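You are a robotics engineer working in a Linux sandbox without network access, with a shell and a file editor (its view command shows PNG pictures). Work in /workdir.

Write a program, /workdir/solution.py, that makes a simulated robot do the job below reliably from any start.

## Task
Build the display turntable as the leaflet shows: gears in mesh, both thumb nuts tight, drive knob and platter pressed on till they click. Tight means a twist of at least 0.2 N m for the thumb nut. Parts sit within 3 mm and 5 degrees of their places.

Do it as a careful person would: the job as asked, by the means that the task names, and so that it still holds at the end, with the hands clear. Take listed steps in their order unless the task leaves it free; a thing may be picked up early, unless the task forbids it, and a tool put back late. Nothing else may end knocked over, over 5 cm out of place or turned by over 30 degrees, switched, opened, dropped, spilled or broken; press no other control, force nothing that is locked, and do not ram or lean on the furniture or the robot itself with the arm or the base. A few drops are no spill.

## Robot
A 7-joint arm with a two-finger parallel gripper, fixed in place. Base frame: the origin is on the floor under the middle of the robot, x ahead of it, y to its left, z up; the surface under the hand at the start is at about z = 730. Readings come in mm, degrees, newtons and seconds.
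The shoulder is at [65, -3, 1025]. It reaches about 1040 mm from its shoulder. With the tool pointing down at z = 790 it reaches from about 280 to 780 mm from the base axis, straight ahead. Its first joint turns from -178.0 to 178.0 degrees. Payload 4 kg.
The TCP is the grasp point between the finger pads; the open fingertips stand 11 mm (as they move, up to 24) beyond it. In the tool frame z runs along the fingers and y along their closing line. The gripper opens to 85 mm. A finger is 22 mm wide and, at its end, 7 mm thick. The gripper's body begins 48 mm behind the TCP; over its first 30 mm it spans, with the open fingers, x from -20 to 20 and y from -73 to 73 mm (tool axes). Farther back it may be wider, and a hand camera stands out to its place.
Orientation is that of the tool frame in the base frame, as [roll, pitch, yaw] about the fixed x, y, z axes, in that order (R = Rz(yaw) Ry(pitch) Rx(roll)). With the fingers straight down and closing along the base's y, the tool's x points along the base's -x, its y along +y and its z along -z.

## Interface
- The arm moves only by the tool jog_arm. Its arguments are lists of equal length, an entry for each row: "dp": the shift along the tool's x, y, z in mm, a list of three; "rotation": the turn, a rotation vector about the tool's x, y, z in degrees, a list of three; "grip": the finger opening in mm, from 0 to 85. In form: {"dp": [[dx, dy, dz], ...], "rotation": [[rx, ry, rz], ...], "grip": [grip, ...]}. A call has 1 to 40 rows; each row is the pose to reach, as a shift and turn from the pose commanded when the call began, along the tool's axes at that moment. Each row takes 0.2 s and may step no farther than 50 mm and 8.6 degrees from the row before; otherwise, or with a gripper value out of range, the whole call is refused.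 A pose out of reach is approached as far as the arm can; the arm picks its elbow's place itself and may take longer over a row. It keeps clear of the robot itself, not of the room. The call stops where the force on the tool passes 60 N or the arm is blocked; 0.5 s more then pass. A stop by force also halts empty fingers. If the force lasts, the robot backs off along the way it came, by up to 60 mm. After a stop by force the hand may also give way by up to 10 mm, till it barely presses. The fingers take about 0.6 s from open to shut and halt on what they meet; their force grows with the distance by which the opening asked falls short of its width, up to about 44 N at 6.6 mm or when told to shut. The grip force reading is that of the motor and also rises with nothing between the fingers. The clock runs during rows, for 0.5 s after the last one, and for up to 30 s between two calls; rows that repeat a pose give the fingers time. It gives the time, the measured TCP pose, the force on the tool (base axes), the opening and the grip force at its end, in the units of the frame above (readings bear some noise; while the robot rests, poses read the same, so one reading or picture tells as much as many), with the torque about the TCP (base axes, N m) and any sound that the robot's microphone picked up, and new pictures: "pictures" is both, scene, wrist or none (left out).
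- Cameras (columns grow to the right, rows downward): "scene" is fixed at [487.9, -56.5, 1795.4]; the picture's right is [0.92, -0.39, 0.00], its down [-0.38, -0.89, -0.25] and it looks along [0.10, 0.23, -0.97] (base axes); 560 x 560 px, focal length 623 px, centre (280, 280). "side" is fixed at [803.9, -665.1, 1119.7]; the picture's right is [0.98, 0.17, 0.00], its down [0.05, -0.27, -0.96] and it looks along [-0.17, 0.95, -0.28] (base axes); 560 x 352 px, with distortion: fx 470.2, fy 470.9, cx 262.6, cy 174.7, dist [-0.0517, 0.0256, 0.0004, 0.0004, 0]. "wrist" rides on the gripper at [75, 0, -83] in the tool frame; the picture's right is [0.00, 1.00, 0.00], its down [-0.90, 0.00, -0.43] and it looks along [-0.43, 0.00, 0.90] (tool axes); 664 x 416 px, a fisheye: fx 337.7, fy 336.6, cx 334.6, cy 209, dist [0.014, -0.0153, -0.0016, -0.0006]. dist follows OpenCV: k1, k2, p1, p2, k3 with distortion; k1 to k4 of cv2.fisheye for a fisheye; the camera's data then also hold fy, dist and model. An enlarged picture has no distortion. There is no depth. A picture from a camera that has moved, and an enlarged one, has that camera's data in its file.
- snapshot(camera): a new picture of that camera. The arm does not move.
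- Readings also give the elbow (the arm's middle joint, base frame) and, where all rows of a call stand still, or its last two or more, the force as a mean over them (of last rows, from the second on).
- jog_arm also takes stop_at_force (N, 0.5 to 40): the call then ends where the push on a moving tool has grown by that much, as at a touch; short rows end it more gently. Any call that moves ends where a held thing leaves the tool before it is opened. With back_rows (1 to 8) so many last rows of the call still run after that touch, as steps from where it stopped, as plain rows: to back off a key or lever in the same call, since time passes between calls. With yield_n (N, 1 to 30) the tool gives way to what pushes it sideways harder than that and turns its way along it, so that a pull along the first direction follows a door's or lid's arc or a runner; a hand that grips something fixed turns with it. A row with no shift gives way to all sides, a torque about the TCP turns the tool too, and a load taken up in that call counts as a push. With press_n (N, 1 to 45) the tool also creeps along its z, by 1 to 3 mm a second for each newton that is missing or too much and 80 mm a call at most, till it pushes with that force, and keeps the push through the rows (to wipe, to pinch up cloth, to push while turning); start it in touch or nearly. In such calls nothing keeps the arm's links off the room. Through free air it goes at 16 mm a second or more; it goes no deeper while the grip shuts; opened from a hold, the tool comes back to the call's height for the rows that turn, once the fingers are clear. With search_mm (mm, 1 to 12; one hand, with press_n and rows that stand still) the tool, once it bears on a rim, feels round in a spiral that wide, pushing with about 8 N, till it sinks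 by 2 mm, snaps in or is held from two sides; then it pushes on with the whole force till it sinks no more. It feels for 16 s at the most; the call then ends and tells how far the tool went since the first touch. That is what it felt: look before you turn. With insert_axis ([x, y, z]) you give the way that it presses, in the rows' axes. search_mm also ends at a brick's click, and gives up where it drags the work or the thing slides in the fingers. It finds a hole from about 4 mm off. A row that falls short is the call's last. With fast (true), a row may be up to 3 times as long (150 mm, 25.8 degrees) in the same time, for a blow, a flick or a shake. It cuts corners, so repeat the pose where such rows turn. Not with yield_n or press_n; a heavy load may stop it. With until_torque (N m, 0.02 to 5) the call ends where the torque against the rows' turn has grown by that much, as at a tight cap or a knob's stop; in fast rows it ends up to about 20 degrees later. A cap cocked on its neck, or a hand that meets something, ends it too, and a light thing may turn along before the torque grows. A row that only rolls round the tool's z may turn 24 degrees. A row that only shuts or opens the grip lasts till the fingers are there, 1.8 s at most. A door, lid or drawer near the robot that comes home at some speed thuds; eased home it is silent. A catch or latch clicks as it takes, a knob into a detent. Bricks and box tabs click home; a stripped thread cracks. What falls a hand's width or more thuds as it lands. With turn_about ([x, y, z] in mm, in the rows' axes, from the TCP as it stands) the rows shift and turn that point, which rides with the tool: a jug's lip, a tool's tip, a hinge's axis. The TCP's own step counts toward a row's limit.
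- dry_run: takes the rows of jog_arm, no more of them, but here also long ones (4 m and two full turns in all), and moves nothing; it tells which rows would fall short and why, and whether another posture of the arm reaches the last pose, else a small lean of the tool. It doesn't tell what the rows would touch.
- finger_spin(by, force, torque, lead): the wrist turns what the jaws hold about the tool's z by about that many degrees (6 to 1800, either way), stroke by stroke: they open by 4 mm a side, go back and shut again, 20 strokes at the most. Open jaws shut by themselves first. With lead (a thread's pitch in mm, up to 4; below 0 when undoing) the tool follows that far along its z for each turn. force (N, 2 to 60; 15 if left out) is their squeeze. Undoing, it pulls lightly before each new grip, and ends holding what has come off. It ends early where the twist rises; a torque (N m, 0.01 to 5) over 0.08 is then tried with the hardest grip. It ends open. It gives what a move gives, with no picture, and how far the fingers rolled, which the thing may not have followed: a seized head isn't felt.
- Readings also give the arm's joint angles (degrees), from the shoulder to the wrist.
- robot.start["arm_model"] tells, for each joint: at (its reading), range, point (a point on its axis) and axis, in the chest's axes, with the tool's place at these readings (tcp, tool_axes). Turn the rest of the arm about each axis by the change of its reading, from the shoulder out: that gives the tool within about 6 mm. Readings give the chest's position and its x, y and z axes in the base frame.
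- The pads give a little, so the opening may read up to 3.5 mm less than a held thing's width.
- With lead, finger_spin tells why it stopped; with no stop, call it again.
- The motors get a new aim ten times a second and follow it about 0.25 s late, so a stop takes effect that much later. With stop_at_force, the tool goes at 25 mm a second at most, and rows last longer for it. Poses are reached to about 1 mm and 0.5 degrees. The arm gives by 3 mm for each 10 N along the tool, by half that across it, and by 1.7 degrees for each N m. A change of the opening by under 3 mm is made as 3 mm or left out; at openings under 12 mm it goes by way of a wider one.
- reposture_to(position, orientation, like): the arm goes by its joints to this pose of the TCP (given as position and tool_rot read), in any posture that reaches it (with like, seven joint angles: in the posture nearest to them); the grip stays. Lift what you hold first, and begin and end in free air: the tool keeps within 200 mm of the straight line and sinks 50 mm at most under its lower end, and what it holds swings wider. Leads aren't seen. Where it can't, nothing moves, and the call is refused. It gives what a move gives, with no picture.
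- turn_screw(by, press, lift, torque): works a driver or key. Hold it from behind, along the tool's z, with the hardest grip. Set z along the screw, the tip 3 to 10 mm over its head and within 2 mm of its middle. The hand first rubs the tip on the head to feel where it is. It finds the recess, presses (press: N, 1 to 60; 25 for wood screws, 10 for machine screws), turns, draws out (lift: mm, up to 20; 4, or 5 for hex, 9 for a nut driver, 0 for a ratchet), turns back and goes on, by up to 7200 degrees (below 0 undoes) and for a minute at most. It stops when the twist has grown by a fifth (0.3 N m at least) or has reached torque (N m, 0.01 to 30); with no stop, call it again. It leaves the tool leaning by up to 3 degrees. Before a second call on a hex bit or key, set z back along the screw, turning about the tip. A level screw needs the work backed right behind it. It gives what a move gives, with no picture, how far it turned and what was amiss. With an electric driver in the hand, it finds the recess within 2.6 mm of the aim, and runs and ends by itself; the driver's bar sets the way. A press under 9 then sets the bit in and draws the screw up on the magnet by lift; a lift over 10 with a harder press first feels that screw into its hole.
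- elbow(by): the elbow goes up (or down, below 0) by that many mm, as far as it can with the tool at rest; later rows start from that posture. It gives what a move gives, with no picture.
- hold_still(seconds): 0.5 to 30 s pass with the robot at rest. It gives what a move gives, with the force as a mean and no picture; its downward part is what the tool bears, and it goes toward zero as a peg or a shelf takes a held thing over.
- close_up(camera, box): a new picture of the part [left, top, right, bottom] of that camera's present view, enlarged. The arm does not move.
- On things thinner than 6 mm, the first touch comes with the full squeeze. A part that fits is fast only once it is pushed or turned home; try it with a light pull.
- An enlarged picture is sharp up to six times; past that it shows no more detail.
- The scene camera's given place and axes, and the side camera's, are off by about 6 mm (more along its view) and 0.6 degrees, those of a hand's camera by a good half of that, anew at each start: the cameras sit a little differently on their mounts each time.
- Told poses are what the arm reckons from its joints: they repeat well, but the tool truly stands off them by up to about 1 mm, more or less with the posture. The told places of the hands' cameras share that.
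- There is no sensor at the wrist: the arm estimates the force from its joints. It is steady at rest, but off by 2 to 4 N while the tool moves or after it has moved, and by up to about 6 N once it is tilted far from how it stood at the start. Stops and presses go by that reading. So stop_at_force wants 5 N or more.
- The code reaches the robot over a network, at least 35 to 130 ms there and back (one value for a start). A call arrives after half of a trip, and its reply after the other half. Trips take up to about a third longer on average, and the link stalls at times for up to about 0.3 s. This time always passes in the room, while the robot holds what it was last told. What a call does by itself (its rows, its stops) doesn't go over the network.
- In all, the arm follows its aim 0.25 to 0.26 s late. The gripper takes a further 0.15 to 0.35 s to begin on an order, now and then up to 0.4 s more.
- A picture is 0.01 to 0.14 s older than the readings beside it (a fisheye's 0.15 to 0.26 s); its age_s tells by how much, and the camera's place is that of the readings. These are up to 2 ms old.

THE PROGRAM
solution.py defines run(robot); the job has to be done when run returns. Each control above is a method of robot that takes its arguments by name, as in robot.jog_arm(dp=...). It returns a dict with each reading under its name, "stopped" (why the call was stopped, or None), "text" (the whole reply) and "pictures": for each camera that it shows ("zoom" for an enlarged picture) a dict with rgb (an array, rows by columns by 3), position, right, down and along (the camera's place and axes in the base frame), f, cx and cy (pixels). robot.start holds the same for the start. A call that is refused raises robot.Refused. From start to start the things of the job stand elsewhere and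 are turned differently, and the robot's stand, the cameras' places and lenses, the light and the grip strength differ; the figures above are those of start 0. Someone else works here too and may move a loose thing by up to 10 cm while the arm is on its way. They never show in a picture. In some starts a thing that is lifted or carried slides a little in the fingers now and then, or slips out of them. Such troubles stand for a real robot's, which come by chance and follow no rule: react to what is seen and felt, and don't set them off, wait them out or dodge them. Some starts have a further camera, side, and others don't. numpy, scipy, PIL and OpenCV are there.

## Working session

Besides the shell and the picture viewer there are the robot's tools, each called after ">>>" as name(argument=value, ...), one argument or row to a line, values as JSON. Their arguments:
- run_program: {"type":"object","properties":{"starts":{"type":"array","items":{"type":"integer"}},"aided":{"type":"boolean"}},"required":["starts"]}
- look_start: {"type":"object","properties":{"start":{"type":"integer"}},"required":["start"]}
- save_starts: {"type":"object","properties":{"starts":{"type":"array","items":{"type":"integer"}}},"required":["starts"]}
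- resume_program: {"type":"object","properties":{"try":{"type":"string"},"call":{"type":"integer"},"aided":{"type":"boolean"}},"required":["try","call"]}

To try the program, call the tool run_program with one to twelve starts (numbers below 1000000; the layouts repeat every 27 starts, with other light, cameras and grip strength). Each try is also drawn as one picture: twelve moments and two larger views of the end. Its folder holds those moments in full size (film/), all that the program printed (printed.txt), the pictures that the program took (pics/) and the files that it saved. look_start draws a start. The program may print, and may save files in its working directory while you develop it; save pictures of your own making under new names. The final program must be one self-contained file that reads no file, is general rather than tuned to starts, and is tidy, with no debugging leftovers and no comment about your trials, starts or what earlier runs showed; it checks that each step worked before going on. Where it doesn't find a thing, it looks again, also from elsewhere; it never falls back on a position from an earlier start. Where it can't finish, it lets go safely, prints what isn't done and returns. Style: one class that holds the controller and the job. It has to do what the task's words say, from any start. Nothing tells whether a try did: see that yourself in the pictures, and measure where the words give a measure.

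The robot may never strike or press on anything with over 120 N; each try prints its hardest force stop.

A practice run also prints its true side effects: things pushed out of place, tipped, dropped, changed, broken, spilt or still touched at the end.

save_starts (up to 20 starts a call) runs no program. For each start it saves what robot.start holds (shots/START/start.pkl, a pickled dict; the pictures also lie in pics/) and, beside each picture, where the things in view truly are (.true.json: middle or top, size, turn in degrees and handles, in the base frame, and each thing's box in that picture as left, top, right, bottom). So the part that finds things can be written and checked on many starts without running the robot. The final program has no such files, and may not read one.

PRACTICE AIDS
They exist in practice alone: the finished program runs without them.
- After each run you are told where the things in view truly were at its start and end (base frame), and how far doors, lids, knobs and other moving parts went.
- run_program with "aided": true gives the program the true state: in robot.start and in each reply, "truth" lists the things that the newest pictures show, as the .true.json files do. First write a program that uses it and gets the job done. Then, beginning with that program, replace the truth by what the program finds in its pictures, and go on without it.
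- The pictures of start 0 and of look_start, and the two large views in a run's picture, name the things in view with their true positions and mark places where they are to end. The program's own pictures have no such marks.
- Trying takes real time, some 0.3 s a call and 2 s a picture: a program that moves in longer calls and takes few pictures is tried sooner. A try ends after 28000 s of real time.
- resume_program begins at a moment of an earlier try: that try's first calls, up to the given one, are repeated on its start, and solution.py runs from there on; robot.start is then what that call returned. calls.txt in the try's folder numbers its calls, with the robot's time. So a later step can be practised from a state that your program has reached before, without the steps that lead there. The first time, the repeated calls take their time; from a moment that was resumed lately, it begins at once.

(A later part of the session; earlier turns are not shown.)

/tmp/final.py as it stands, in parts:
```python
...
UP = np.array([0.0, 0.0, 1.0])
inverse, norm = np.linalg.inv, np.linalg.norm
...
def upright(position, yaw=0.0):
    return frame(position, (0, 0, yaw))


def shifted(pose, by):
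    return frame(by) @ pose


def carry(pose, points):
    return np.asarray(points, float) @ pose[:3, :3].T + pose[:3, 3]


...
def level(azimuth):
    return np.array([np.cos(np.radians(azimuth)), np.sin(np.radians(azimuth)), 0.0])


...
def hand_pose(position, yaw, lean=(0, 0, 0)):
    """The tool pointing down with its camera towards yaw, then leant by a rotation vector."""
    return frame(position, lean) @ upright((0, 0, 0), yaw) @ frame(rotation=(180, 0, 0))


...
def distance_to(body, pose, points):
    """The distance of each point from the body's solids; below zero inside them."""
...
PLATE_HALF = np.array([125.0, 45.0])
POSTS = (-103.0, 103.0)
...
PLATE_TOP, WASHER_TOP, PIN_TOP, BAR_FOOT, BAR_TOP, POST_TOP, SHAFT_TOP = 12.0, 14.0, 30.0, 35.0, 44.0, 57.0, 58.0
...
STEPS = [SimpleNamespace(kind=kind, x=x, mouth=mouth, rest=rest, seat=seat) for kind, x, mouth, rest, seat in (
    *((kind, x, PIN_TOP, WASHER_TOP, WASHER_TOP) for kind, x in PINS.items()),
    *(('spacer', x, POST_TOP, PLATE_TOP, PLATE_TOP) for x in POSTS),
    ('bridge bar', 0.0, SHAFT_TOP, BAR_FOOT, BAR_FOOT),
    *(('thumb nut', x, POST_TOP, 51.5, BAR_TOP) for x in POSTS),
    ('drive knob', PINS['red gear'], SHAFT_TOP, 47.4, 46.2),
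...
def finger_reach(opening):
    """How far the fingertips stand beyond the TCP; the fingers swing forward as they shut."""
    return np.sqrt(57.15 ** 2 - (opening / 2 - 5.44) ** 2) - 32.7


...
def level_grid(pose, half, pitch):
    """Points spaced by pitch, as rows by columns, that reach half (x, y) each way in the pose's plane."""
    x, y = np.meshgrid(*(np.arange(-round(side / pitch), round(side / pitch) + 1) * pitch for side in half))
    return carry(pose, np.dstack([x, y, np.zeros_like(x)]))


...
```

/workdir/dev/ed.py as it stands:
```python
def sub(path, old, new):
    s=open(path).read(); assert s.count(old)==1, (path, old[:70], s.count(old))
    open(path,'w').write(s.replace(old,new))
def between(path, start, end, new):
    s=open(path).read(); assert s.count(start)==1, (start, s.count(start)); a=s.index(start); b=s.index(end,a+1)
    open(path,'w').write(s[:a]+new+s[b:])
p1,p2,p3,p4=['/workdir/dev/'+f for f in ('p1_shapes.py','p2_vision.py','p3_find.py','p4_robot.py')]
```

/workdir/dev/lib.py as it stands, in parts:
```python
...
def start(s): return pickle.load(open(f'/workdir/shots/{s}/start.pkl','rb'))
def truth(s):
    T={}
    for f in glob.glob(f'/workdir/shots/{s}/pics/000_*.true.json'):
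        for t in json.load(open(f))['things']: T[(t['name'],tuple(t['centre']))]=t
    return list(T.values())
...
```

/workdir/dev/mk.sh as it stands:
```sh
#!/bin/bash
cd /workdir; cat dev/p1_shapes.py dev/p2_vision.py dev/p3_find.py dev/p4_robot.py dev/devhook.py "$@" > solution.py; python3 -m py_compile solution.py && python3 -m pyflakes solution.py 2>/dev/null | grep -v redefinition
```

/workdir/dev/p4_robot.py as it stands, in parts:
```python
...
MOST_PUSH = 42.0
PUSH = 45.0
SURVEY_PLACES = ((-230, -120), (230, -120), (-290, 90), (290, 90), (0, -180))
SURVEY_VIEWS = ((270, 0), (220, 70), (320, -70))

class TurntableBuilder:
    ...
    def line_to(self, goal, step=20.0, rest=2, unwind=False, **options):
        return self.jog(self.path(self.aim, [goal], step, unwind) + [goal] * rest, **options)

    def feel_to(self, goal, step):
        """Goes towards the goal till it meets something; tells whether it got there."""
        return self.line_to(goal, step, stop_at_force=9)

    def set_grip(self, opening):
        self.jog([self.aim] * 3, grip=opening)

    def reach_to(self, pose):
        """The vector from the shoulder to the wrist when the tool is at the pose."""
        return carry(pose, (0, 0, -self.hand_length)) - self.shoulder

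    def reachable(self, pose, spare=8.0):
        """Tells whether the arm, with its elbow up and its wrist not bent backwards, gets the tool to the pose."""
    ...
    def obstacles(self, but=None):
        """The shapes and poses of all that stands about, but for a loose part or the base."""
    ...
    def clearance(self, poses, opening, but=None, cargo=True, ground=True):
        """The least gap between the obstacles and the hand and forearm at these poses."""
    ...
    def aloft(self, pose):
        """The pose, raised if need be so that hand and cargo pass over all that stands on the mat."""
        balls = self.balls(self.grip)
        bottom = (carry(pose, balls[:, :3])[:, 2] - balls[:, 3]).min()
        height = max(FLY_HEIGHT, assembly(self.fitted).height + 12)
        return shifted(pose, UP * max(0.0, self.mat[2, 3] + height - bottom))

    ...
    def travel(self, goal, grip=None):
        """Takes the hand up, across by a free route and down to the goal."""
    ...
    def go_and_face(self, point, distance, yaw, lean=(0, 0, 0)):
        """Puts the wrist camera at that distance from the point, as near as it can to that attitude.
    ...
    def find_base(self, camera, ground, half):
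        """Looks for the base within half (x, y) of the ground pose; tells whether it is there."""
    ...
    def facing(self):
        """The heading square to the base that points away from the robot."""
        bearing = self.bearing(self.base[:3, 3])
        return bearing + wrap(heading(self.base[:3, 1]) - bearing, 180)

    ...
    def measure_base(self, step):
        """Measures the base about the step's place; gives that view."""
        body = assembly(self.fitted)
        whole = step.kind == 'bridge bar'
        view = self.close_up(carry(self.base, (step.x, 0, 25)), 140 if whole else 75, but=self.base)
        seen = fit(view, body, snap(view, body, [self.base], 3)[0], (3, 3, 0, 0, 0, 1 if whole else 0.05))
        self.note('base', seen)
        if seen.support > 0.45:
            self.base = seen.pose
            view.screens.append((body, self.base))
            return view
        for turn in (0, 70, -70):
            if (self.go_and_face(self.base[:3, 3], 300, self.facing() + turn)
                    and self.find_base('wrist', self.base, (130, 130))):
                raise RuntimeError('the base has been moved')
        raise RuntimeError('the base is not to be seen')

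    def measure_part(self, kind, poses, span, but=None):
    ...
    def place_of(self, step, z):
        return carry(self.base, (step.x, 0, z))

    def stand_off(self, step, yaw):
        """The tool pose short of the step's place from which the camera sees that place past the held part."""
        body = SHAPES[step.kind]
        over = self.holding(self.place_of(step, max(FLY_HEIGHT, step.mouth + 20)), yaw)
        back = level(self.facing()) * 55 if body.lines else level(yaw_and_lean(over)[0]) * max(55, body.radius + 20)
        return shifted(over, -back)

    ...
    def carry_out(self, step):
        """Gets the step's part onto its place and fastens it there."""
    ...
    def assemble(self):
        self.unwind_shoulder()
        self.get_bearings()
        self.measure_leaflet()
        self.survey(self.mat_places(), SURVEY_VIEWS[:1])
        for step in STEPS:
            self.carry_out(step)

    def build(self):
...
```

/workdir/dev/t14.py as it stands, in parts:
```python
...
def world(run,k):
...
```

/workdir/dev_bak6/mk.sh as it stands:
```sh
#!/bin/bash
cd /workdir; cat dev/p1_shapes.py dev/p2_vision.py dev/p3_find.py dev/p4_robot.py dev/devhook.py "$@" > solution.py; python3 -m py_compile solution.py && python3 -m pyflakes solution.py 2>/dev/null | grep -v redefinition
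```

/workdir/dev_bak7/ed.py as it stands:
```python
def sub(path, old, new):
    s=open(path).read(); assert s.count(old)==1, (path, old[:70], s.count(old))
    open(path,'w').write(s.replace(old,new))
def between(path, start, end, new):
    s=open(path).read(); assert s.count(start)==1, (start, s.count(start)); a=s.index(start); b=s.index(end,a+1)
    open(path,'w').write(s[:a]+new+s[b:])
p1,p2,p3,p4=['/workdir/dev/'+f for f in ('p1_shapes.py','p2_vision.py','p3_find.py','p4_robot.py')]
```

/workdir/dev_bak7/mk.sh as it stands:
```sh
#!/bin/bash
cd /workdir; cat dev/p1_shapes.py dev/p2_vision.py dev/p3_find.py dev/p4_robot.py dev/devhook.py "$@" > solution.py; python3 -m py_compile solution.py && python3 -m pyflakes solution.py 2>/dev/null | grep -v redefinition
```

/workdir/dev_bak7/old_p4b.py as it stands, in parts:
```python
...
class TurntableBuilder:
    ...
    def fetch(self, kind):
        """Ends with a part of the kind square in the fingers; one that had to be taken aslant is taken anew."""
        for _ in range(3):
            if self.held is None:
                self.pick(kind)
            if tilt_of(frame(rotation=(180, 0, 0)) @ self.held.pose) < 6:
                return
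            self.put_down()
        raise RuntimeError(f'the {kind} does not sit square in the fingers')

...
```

```bash
cd /workdir; cp -r dev dev_bak7b; head -22 runs/041_start47/log.txt | cut -c1-200 | grep -v "^  #"; grep -n "TROUBLE" runs/041_start47/log.txt | head -3; cat > dev/t22.py <<'E'
from t14 import *
from t14 import _fmt
import lib, glob
b=world('041_start47',4); print(b.shoulder,b.arm_length,b.hand_length)
for s in sorted(int(p.split('/')[-1]) for p in glob.glob('/workdir/shots/*')):
    st=lib.start(s); m=st['arm_model']; sh=np.array([*m['point'][0][:2],m['point'][1][2]])+st['chest position']
    T=[t for t in lib.truth(s) if t['name']=='turntable base']
    if not T: continue
    t=T[0]; c=np.array(t['centre']); yaw=t.get('turn',t.get('turned',t.get('yaw')))
    out=[]
    for z in (776,795,830):
        out.append(round(float(max(norm(np.r_[(c+level(yaw)*x)[:2],z+b.hand_length]-sh) for x in (-103,103))-b.arm_length),1))
    print(s,s%27,sh.round(),c,yaw,out)
E
cd dev; python3 t22.py
```

```text
[1] bench (675.25 390.75 732.00 | yaw -45.00 tip 0.00 -0.00) <(670.96 460.47 732.00 | yaw -45.85 tip 0.00 0.00) sup 0.59 n 61>
[3] find base scene <(671.65 349.78 743.02 | yaw -43.83 tip -0.08 0.05) sup 0.91 n 382>
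[6] calibration view 0 0 <(674.18 346.41 727.70 | yaw -43.50 tip 0.05 0.11) sup 0.96 n 384>
[8] calibration view 0 25 <(673.18 348.32 727.67 | yaw -43.51 tip 0.13 -0.07) sup 0.92 n 381>
[10] calibration view 60 25 <(675.01 348.51 728.10 | yaw -43.53 tip -0.04 0.03) sup 0.99 n 383>
[12] calibration view 100 0 <(676.45 347.18 727.85 | yaw -43.53 tip -0.28 0.06) sup 0.88 n 385>
[14] calibration view 0 -25 <(675.00 344.69 727.85 | yaw -43.46 tip -0.05 0.10) sup 0.94 n 379>
[16] calibration view -60 -25 <(675.26 345.59 727.24 | yaw -43.48 tip -0.02 -0.10) sup 0.90 n 384>
[18] calibration view -100 0 <(674.82 348.49 727.48 | yaw -43.47 tip 0.10 -0.27) sup 0.99 n 385>
[18] calibrated (-0.43 1.47 -4.53 | yaw -0.07 tip 0.07 -0.08) [0.08, 0.07, -0.07] (674.71 347.27 732.22 | yaw -43.44 tip 0.00 0.00) 0.29
[20] leaflet <(667.30 454.45 732.22 | yaw -45.43 tip 0.00 0.00) sup 0.56 n 57>
[22] candidate bridge bar <(666.60 183.25 732.49 | yaw -33.14 tip 0.00 0.00) sup 1.00 n 194> 1.00
152:[134] TROUBLE the place of the spacer is out of reach
168:[148] TROUBLE the place of the spacer is out of reach
184:[162] TROUBLE the place of the spacer is out of reach
[  60.     0.  1024.8] 735.2284904339533 309.5
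0 0 [  60.    0. 1025.] [647. 270. 760.] 150.0 [-22.0, -20.1, -15.4]
1 1 [  60.    0. 1025.] [529. 418. 760.] 134.0 [-91.7, -89.6, -84.3]
2 2 [  60.    0. 1025.] [451. 238. 760.] -42.0 [-234.3, -231.6, -224.9]
3 3 [  60.    0. 1025.] [595. 405. 760.] -36.0 [-24.8, -23.0, -18.2]
4 4 [  60.    0. 1025.] [516. 141. 760.] -85.0 [-222.5, -219.9, -213.4]
5 5 [  60.    0. 1025.] [522. 347. 760.] -40.0 [-122.9, -120.7, -115.2]
6 6 [  60.    0. 1025.] [601. 340. 760.] -41.0 [-56.4, -54.4, -49.5]
7 7 [  60.    0. 1025.] [592. 338. 760.] -43.0 [-68.8, -66.8, -61.7]
8 8 [  60.   -0. 1025.] [534. 401. 760.] -43.0 [-91.1, -89.0, -83.8]
9 9 [  60.   -0. 1025.] [616.  44. 760.] -89.0 [-158.6, -156.3, -150.5]
10 10 [  60.    0. 1025.] [540. 268. 760.] 135.0 [-146.0, -143.7, -138.0]
11 11 [  60.    0. 1025.] [502. 348. 760.] -49.0 [-155.2, -152.9, -147.1]
12 12 [  60.    0. 1025.] [565. 283. 760.] -35.0 [-101.8, -99.7, -94.4]
13 13 [  60.    0. 1025.] [471. 437. 760.] -50.0 [-112.0, -109.8, -104.4]
14 14 [  60.    0. 1025.] [520. 315. 760.] -55.0 [-164.0, -161.7, -155.8]
15 15 [  60.    0. 1025.] [543. 359. 760.] -50.0 [-115.7, -113.6, -108.1]
16 16 [  60.   -0. 1025.] [604. 336. 760.] -39.0 [-52.0, -50.1, -45.1]
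17 17 [  60.   -0. 1025.] [643. 283. 760.] -45.0 [-43.8, -41.9, -37.0]
18 18 [  60.    0. 1025.] [587. 412. 760.] -45.0 [-43.5, -41.6, -36.7]
19 19 [  60.    0. 1025.] [557. 427. 760.] -35.0 [-44.5, -42.6, -37.7]
1080 0 [  60.   -0. 1025.] [647. 270. 760.] 150.0 [-22.0, -20.1, -15.4]
1081 1 [  60.    0. 1025.] [529. 418. 760.] 134.0 [-91.8, -89.7, -84.5]
1082 2 [  60.    0. 1025.] [451. 238. 760.] -42.0 [-234.3, -231.6, -224.9]
1083 3 [  60.    0. 1025.] [595. 405. 760.] -36.0 [-24.7, -22.9, -18.1]
1084 4 [  60.   -0. 1025.] [516. 141. 760.] -85.0 [-222.5, -219.9, -213.3]
1085 5 [  60.   -0. 1025.] [522. 347. 760.] -40.0 [-122.7, -120.6, -115.0]
1086 6 [  60.    0. 1025.] [601. 340. 760.] -41.0 [-56.7, -54.7, -49.7]
1087 7 [  60.    0. 1025.] [592. 338. 760.] -43.0 [-68.6, -66.6, -61.6]
1088 8 [  60.    0. 1025.] [534. 401. 760.] -43.0 [-91.1, -89.1, -83.8]
1089 9 [  60.   -0. 1025.] [616.  44. 760.] -89.0 [-158.7, -156.4, -150.6]
1090 10 [  60.    0. 1025.] [540. 268. 760.] 135.0 [-145.7, -143.5, -137.8]
1091 11 [  60.    0. 1025.] [502. 348. 760.] -49.0 [-155.1, -152.9, -147.0]
1092 12 [  60.    0. 1025.] [565. 283. 760.] -35.0 [-101.9, -99.8, -94.4]
1093 13 [  60.    0. 1025.] [471. 437. 760.] -50.0 [-111.8, -109.7, -104.2]
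1094 14 [  60.    0. 1025.] [520. 315. 760.] -55.0 [-164.1, -161.8, -155.9]
1095 15 [  60.   -0. 1025.] [543. 359. 760.] -50.0 [-115.7, -113.5, -108.1]
1096 16 [  60.    0. 1025.] [604. 336. 760.] -39.0 [-52.1, -50.1, -45.2]
1097 17 [  60.   -0. 1025.] [643. 283. 760.] -45.0 [-43.8, -41.9, -37.0]
1098 18 [  60.    0. 1025.] [587. 412. 760.] -45.0 [-43.5, -41.6, -36.7]
1099 19 [  60.    0. 1025.] [557. 427. 760.] -35.0 [-44.5, -42.6, -37.7]
1107 0 [  60.   -0. 1025.] [647. 270. 760.] 150.0 [-21.8, -19.9, -15.2]
1108 1 [  60.    0. 1025.] [529. 418. 760.] 134.0 [-91.8, -89.7, -84.5]
1109 2 [  60.    0. 1025.] [451. 238. 760.] -42.0 [-234.3, -231.6, -224.9]
1110 3 [  60.    0. 1025.] [595. 405. 760.] -36.0 [-24.8, -23.0, -18.2]
1111 4 [  60.    0. 1025.] [516. 141. 760.] -85.0 [-222.7, -220.1, -213.6]
1112 5 [  60.    0. 1025.] [522. 347. 760.] -40.0 [-122.8, -120.6, -115.1]
1113 6 [  60.   -0. 1025.] [601. 340. 760.] -41.0 [-56.3, -54.3, -49.4]
1114 7 [  60.   -0. 1025.] [592. 338. 760.] -43.0 [-68.6, -66.6, -61.6]
1115 8 [  60.    0. 1025.] [534. 401. 760.] -43.0 [-91.1, -89.1, -83.8]
1116 9 [  60.    0. 1025.] [616.  44. 760.] -89.0 [-158.8, -156.4, -150.6]
1117 10 [  60.    0. 1025.] [540. 268. 760.] 135.0 [-145.8, -143.5, -137.8]
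1118 11 [  60.   -0. 1025.] [502. 348. 760.] -49.0 [-155.3, -153.0, -147.1]
1119 12 [  60.    0. 1025.] [565. 283. 760.] -35.0 [-101.9, -99.8, -94.5]
1120 13 [  60.    0. 1025.] [471. 437. 760.] -50.0 [-111.8, -109.6, -104.2]
1121 14 [  60.   -0. 1025.] [520. 315. 760.] -55.0 [-164.1, -161.8, -155.9]
1122 15 [  60.    0. 1025.] [543. 359. 760.] -50.0 [-115.6, -113.5, -108.0]
1123 16 [  60.    0. 1025.] [604. 336. 760.] -39.0 [-52.1, -50.2, -45.2]
1124 17 [  60.    0. 1025.] [643. 283. 760.] -45.0 [-44.0, -42.0, -37.2]
1125 18 [  60.    0. 1025.] [587. 412. 760.] -45.0 [-43.4, -41.5, -36.6]
1126 19 [  60.    0. 1025.] [557. 427. 760.] -35.0 [-44.5, -42.6, -37.7]
```

View /workdir/runs/041_start47/film.png

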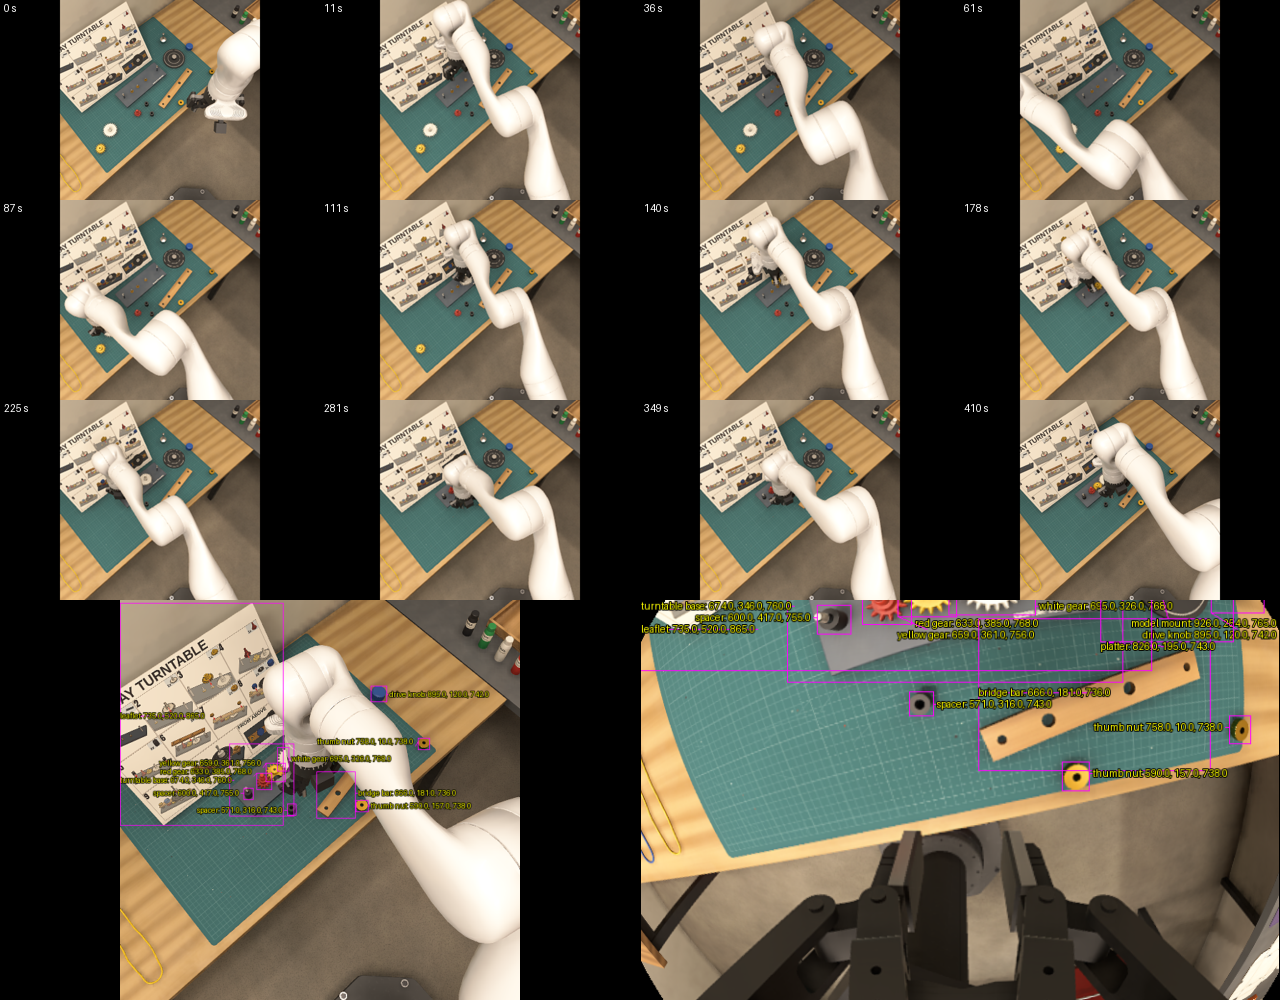

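```bash
cd /workdir/dev; python3 - <<'E'
from ed import *
sub(p4,"""        for turn in (0, 70, -70):
            if (self.go_and_face(self.base[:3, 3], 300, self.facing() + turn)
                    and self.find_base('wrist', self.base, (130, 130))):
                raise RuntimeError('the base has been moved')
        raise RuntimeError('the base is not to be seen')
""","""        self.find_base_anew()
        raise RuntimeError('the base has been moved')

    def find_base_anew(self):
        for turn in (0, 70, -70):
            if (self.go_and_face(self.base[:3, 3], 260, self.facing() + turn)
                    and self.find_base('wrist', self.base, (130, 130))):
                return
        raise RuntimeError('the base is not to be seen')
""")
sub(p4,"""    def stand_off(self, step, yaw):
""","""    def spare_reach(self, base):
        \"\"\"How much of its reach the arm has left with the hand upright over the base's farther post.\"\"\"
        return self.arm_length - max(norm(self.reach_to(hand_pose(carry(base, (x, 0, 100)), 0))) for x in POSTS)

    def plan_slide(self):
        \"\"\"The short shift of the base towards the robot that gains enough reach and leaves the most room.\"\"\"
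        def merit(shift):
            base = shifted(self.base, shift)
            plate = level_grid(shifted(base, UP * 4), PLATE_HALF, 5.0).reshape(-1, 3)
            room = min(distance_to(*obstacle, plate).min() for obstacle in self.obstacles(self.base))
            return min(self.spare_reach(base), 1.5 * SPARE_REACH) + 0.3 * min(room, 15) - 0.1 * norm(shift)

        bearing = self.bearing(self.base[:3, 3])
        return max((-level(bearing + turn) * length for turn in range(-45, 46, 15) for length in range(10, 43, 4)),
                   key=merit)

    def slide_base_nearer(self):
        \"\"\"Slides the bare base over the mat by its middle pin.\"\"\"
        pin, shift = self.place_of(STEPS[1], WASHER_TOP + 2 + finger_reach(0)), self.plan_slide()
        grasp = max((hand_pose(pin, self.facing() + turn) for turn in (0, 45, -45, 90, -90)),
                    key=lambda pose: min(self.clearance([pose], 22, but=self.base), 10))
        self.note('slide', shift, grasp, self.spare_reach(self.base))
        self.travel(self.aloft(grasp), 22)
        if self.feel_to(grasp, 4):
            self.set_grip(0)
            self.line_to(shifted(grasp, shift), 3, stop_at_force=20)
            self.line_to(self.tool, rest=1)
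            self.set_grip(22)
            self.base = shifted(self.base, (self.tool - grasp)[:3, 3] * (1, 1, 0))
        self.line_to(self.aloft(self.aim), 10)
        self.find_base_anew()

    def stand_off(self, step, yaw):
""")
sub(p4,"""        for step in STEPS:
            self.carry_out(step)
""","""        for _ in range(3):
            if self.spare_reach(self.base) < SPARE_REACH:
                self.slide_base_nearer()
        for step in STEPS:
            self.carry_out(step)
""")
sub(p4,"""PUSH = 45.0
""","""PUSH = 45.0
SPARE_REACH = 10.0
""")
E
cd ..; dev/mk.sh; cat > dev/t23.py <<'E'
from t14 import *
from t14 import _fmt
b=world('041_start47',0)
b.loose=[SimpleNamespace(kind=k,pose=upright((x,y,732.2),a)) for k,x,y,a in (('spacer',574,313,0),('red gear',531,350,0),('bridge bar',666,181,-33))]
t=time.time(); s=b.plan_slide(); print(b.spare_reach(b.base),s,norm(s),b.spare_reach(shifted(b.base,s)),time.time()-t)
pin=b.place_of(STEPS[1], WASHER_TOP + 2 + finger_reach(0))
for turn in (0,45,-45,90,-90): p=hand_pose(pin,b.facing()+turn); print(turn,b.clearance([p],22,but=b.base),b.clearance([p],22),b.reachable(p))
E
cd dev; python3 t23.py
```

```text
-16.769394152325162 [-40.46532863  11.2497635   -0.        ] 42.0 15.726402311714196 0.0638420581817627
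0 26.42759365594226 5.111602417226868 True
45 49.325520017152044 5.111602417226868 True
-45 45.781272651391546 5.111602417226868 True
90 51.01160241722687 5.111602417226868 True
-90 51.01160241722687 5.111602417226868 True
```

```bash
cd /workdir; sed -i 's/for length in range(10, 43, 4))/for length in range(10, 39, 4))/' dev/p4_robot.py; dev/mk.sh; cd dev; python3 t23.py | head -1
```

```text
-16.769394152325162 [-33.9985097    0.31833665  -0.        ] 34.0 14.153575914170688 0.05081009864807129
```

>>> run_program(
  starts=[74,101],
)

```text
start 74: the program ran to its end; ended at 1095 s after 440 calls; force stops 0; side effects: none; picture: runs/042_start74/film.png
truly, at the start (base frame, mm): turntable base middle [674.0, 346.0, 760.0], turned -44.0 degrees; red gear middle [531.0, 350.0, 754.0], turned -45.0 degrees; yellow gear middle [364.0, 494.0, 742.0], turned -165.0 degrees; white gear middle [447.0, 464.0, 754.0], turned -133.0 degrees; bridge bar middle [666.0, 181.0, 736.0], turned -33.0 degrees; spacer middle [574.0, 313.0, 743.0], turned 12.0 degrees; spacer middle [528.0, 286.0, 743.0], turned -131.0 degrees; model mount middle [926.0, 254.0, 765.0], turned -130.0 degrees; thumb nut middle [758.0, 10.0, 738.0], turned 82.0 degrees; thumb nut middle [590.0, 157.0, 738.0], turned 30.0 degrees; drive knob middle [895.0, 120.0, 742.0], turned -117.0 degrees; platter middle [826.0, 195.0, 743.0], turned -39.0 degrees; yellow lead middle [262.0, 623.0, 732.0]; blue lead middle [187.0, 697.0, 732.0]; yellow plug middle [363.0, 695.0, 736.0], turned -45.0 degrees
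truly, at the end (base frame, mm): turntable base middle [642.0, 343.0, 760.0], turned -40.0 degrees; red gear middle [598.0, 379.0, 768.0], turned 41.0 degrees; yellow gear middle [625.0, 356.0, 756.0], turned -23.0 degrees; white gear middle [664.0, 324.0, 768.0], turned -133.0 degrees; bridge bar middle [641.0, 343.0, 771.0], turned -40.0 degrees; spacer middle [721.0, 277.0, 755.0], turned 18.0 degrees; spacer middle [562.0, 408.0, 755.0], turned -79.0 degrees; model mount middle [664.0, 324.0, 817.0], turned -65.0 degrees; thumb nut middle [721.0, 277.0, 782.0], turned 107.0 degrees; thumb nut middle [562.0, 408.0, 782.0], turned 156.0 degrees; drive knob middle [598.0, 379.0, 788.0], turned -118.0 degrees; platter middle [664.0, 324.0, 789.0], turned -8.0 degrees; leaflet middle [735.0, 520.0, 865.0], turned -46.0 degrees
the yellow gear has slipped out of the fingers; trying again
the thumb nut has slipped out of the fingers; trying again
the platter has slipped out of the fingers; trying again
The turntable is built.

start 101: the program ran to its end; ended at 1407 s after 512 calls; force stops 0; side effects: none; picture: runs/042_start101/film.png
truly, at the start (base frame, mm): turntable base middle [674.0, 346.0, 760.0], turned -44.0 degrees; red gear middle [531.0, 350.0, 754.0], turned -45.0 degrees; yellow gear middle [364.0, 494.0, 742.0], turned -165.0 degrees; white gear middle [447.0, 464.0, 754.0], turned -133.0 degrees; bridge bar middle [666.0, 181.0, 736.0], turned -33.0 degrees; spacer middle [574.0, 313.0, 743.0], turned 12.0 degrees; spacer middle [528.0, 286.0, 743.0], turned -131.0 degrees; model mount middle [926.0, 254.0, 765.0], turned -130.0 degrees; thumb nut middle [758.0, 10.0, 738.0], turned 82.0 degrees; thumb nut middle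 [590.0, 157.0, 738.0], turned 30.0 degrees; drive knob middle [895.0, 120.0, 742.0], turned -117.0 degrees; platter middle [826.0, 195.0, 743.0], turned -39.0 degrees; yellow lead middle [262.0, 623.0, 732.0]; blue lead middle [187.0, 697.0, 732.0]
truly, at the end (base frame, mm): turntable base middle [642.0, 349.0, 760.0], turned -41.0 degrees; red gear middle [599.0, 387.0, 768.0], turned 14.0 degrees; yellow gear middle [626.0, 363.0, 756.0], turned 177.0 degrees; white gear middle [664.0, 330.0, 768.0], turned -135.0 degrees; bridge bar middle [642.0, 349.0, 771.0], turned -41.0 degrees; spacer middle [720.0, 281.0, 755.0], turned 22.0 degrees; spacer middle [565.0, 417.0, 755.0], turned -156.0 degrees; model mount middle [663.0, 330.0, 817.0], turned -18.0 degrees; thumb nut middle [719.0, 281.0, 782.0], turned 106.0 degrees; thumb nut middle [564.0, 417.0, 782.0], turned 44.0 degrees; drive knob middle [599.0, 387.0, 788.0], turned -148.0 degrees; platter middle [664.0, 330.0, 789.0], turned -10.0 degrees; leaflet middle [735.0, 520.0, 865.0], turned -46.0 degrees
the fingers have not closed on the spacer; trying again
the platter has slipped out of the fingers; trying again
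the model mount has slipped out of the fingers; trying again
the model mount has slipped out of the fingers; trying again
The turntable is built.
```

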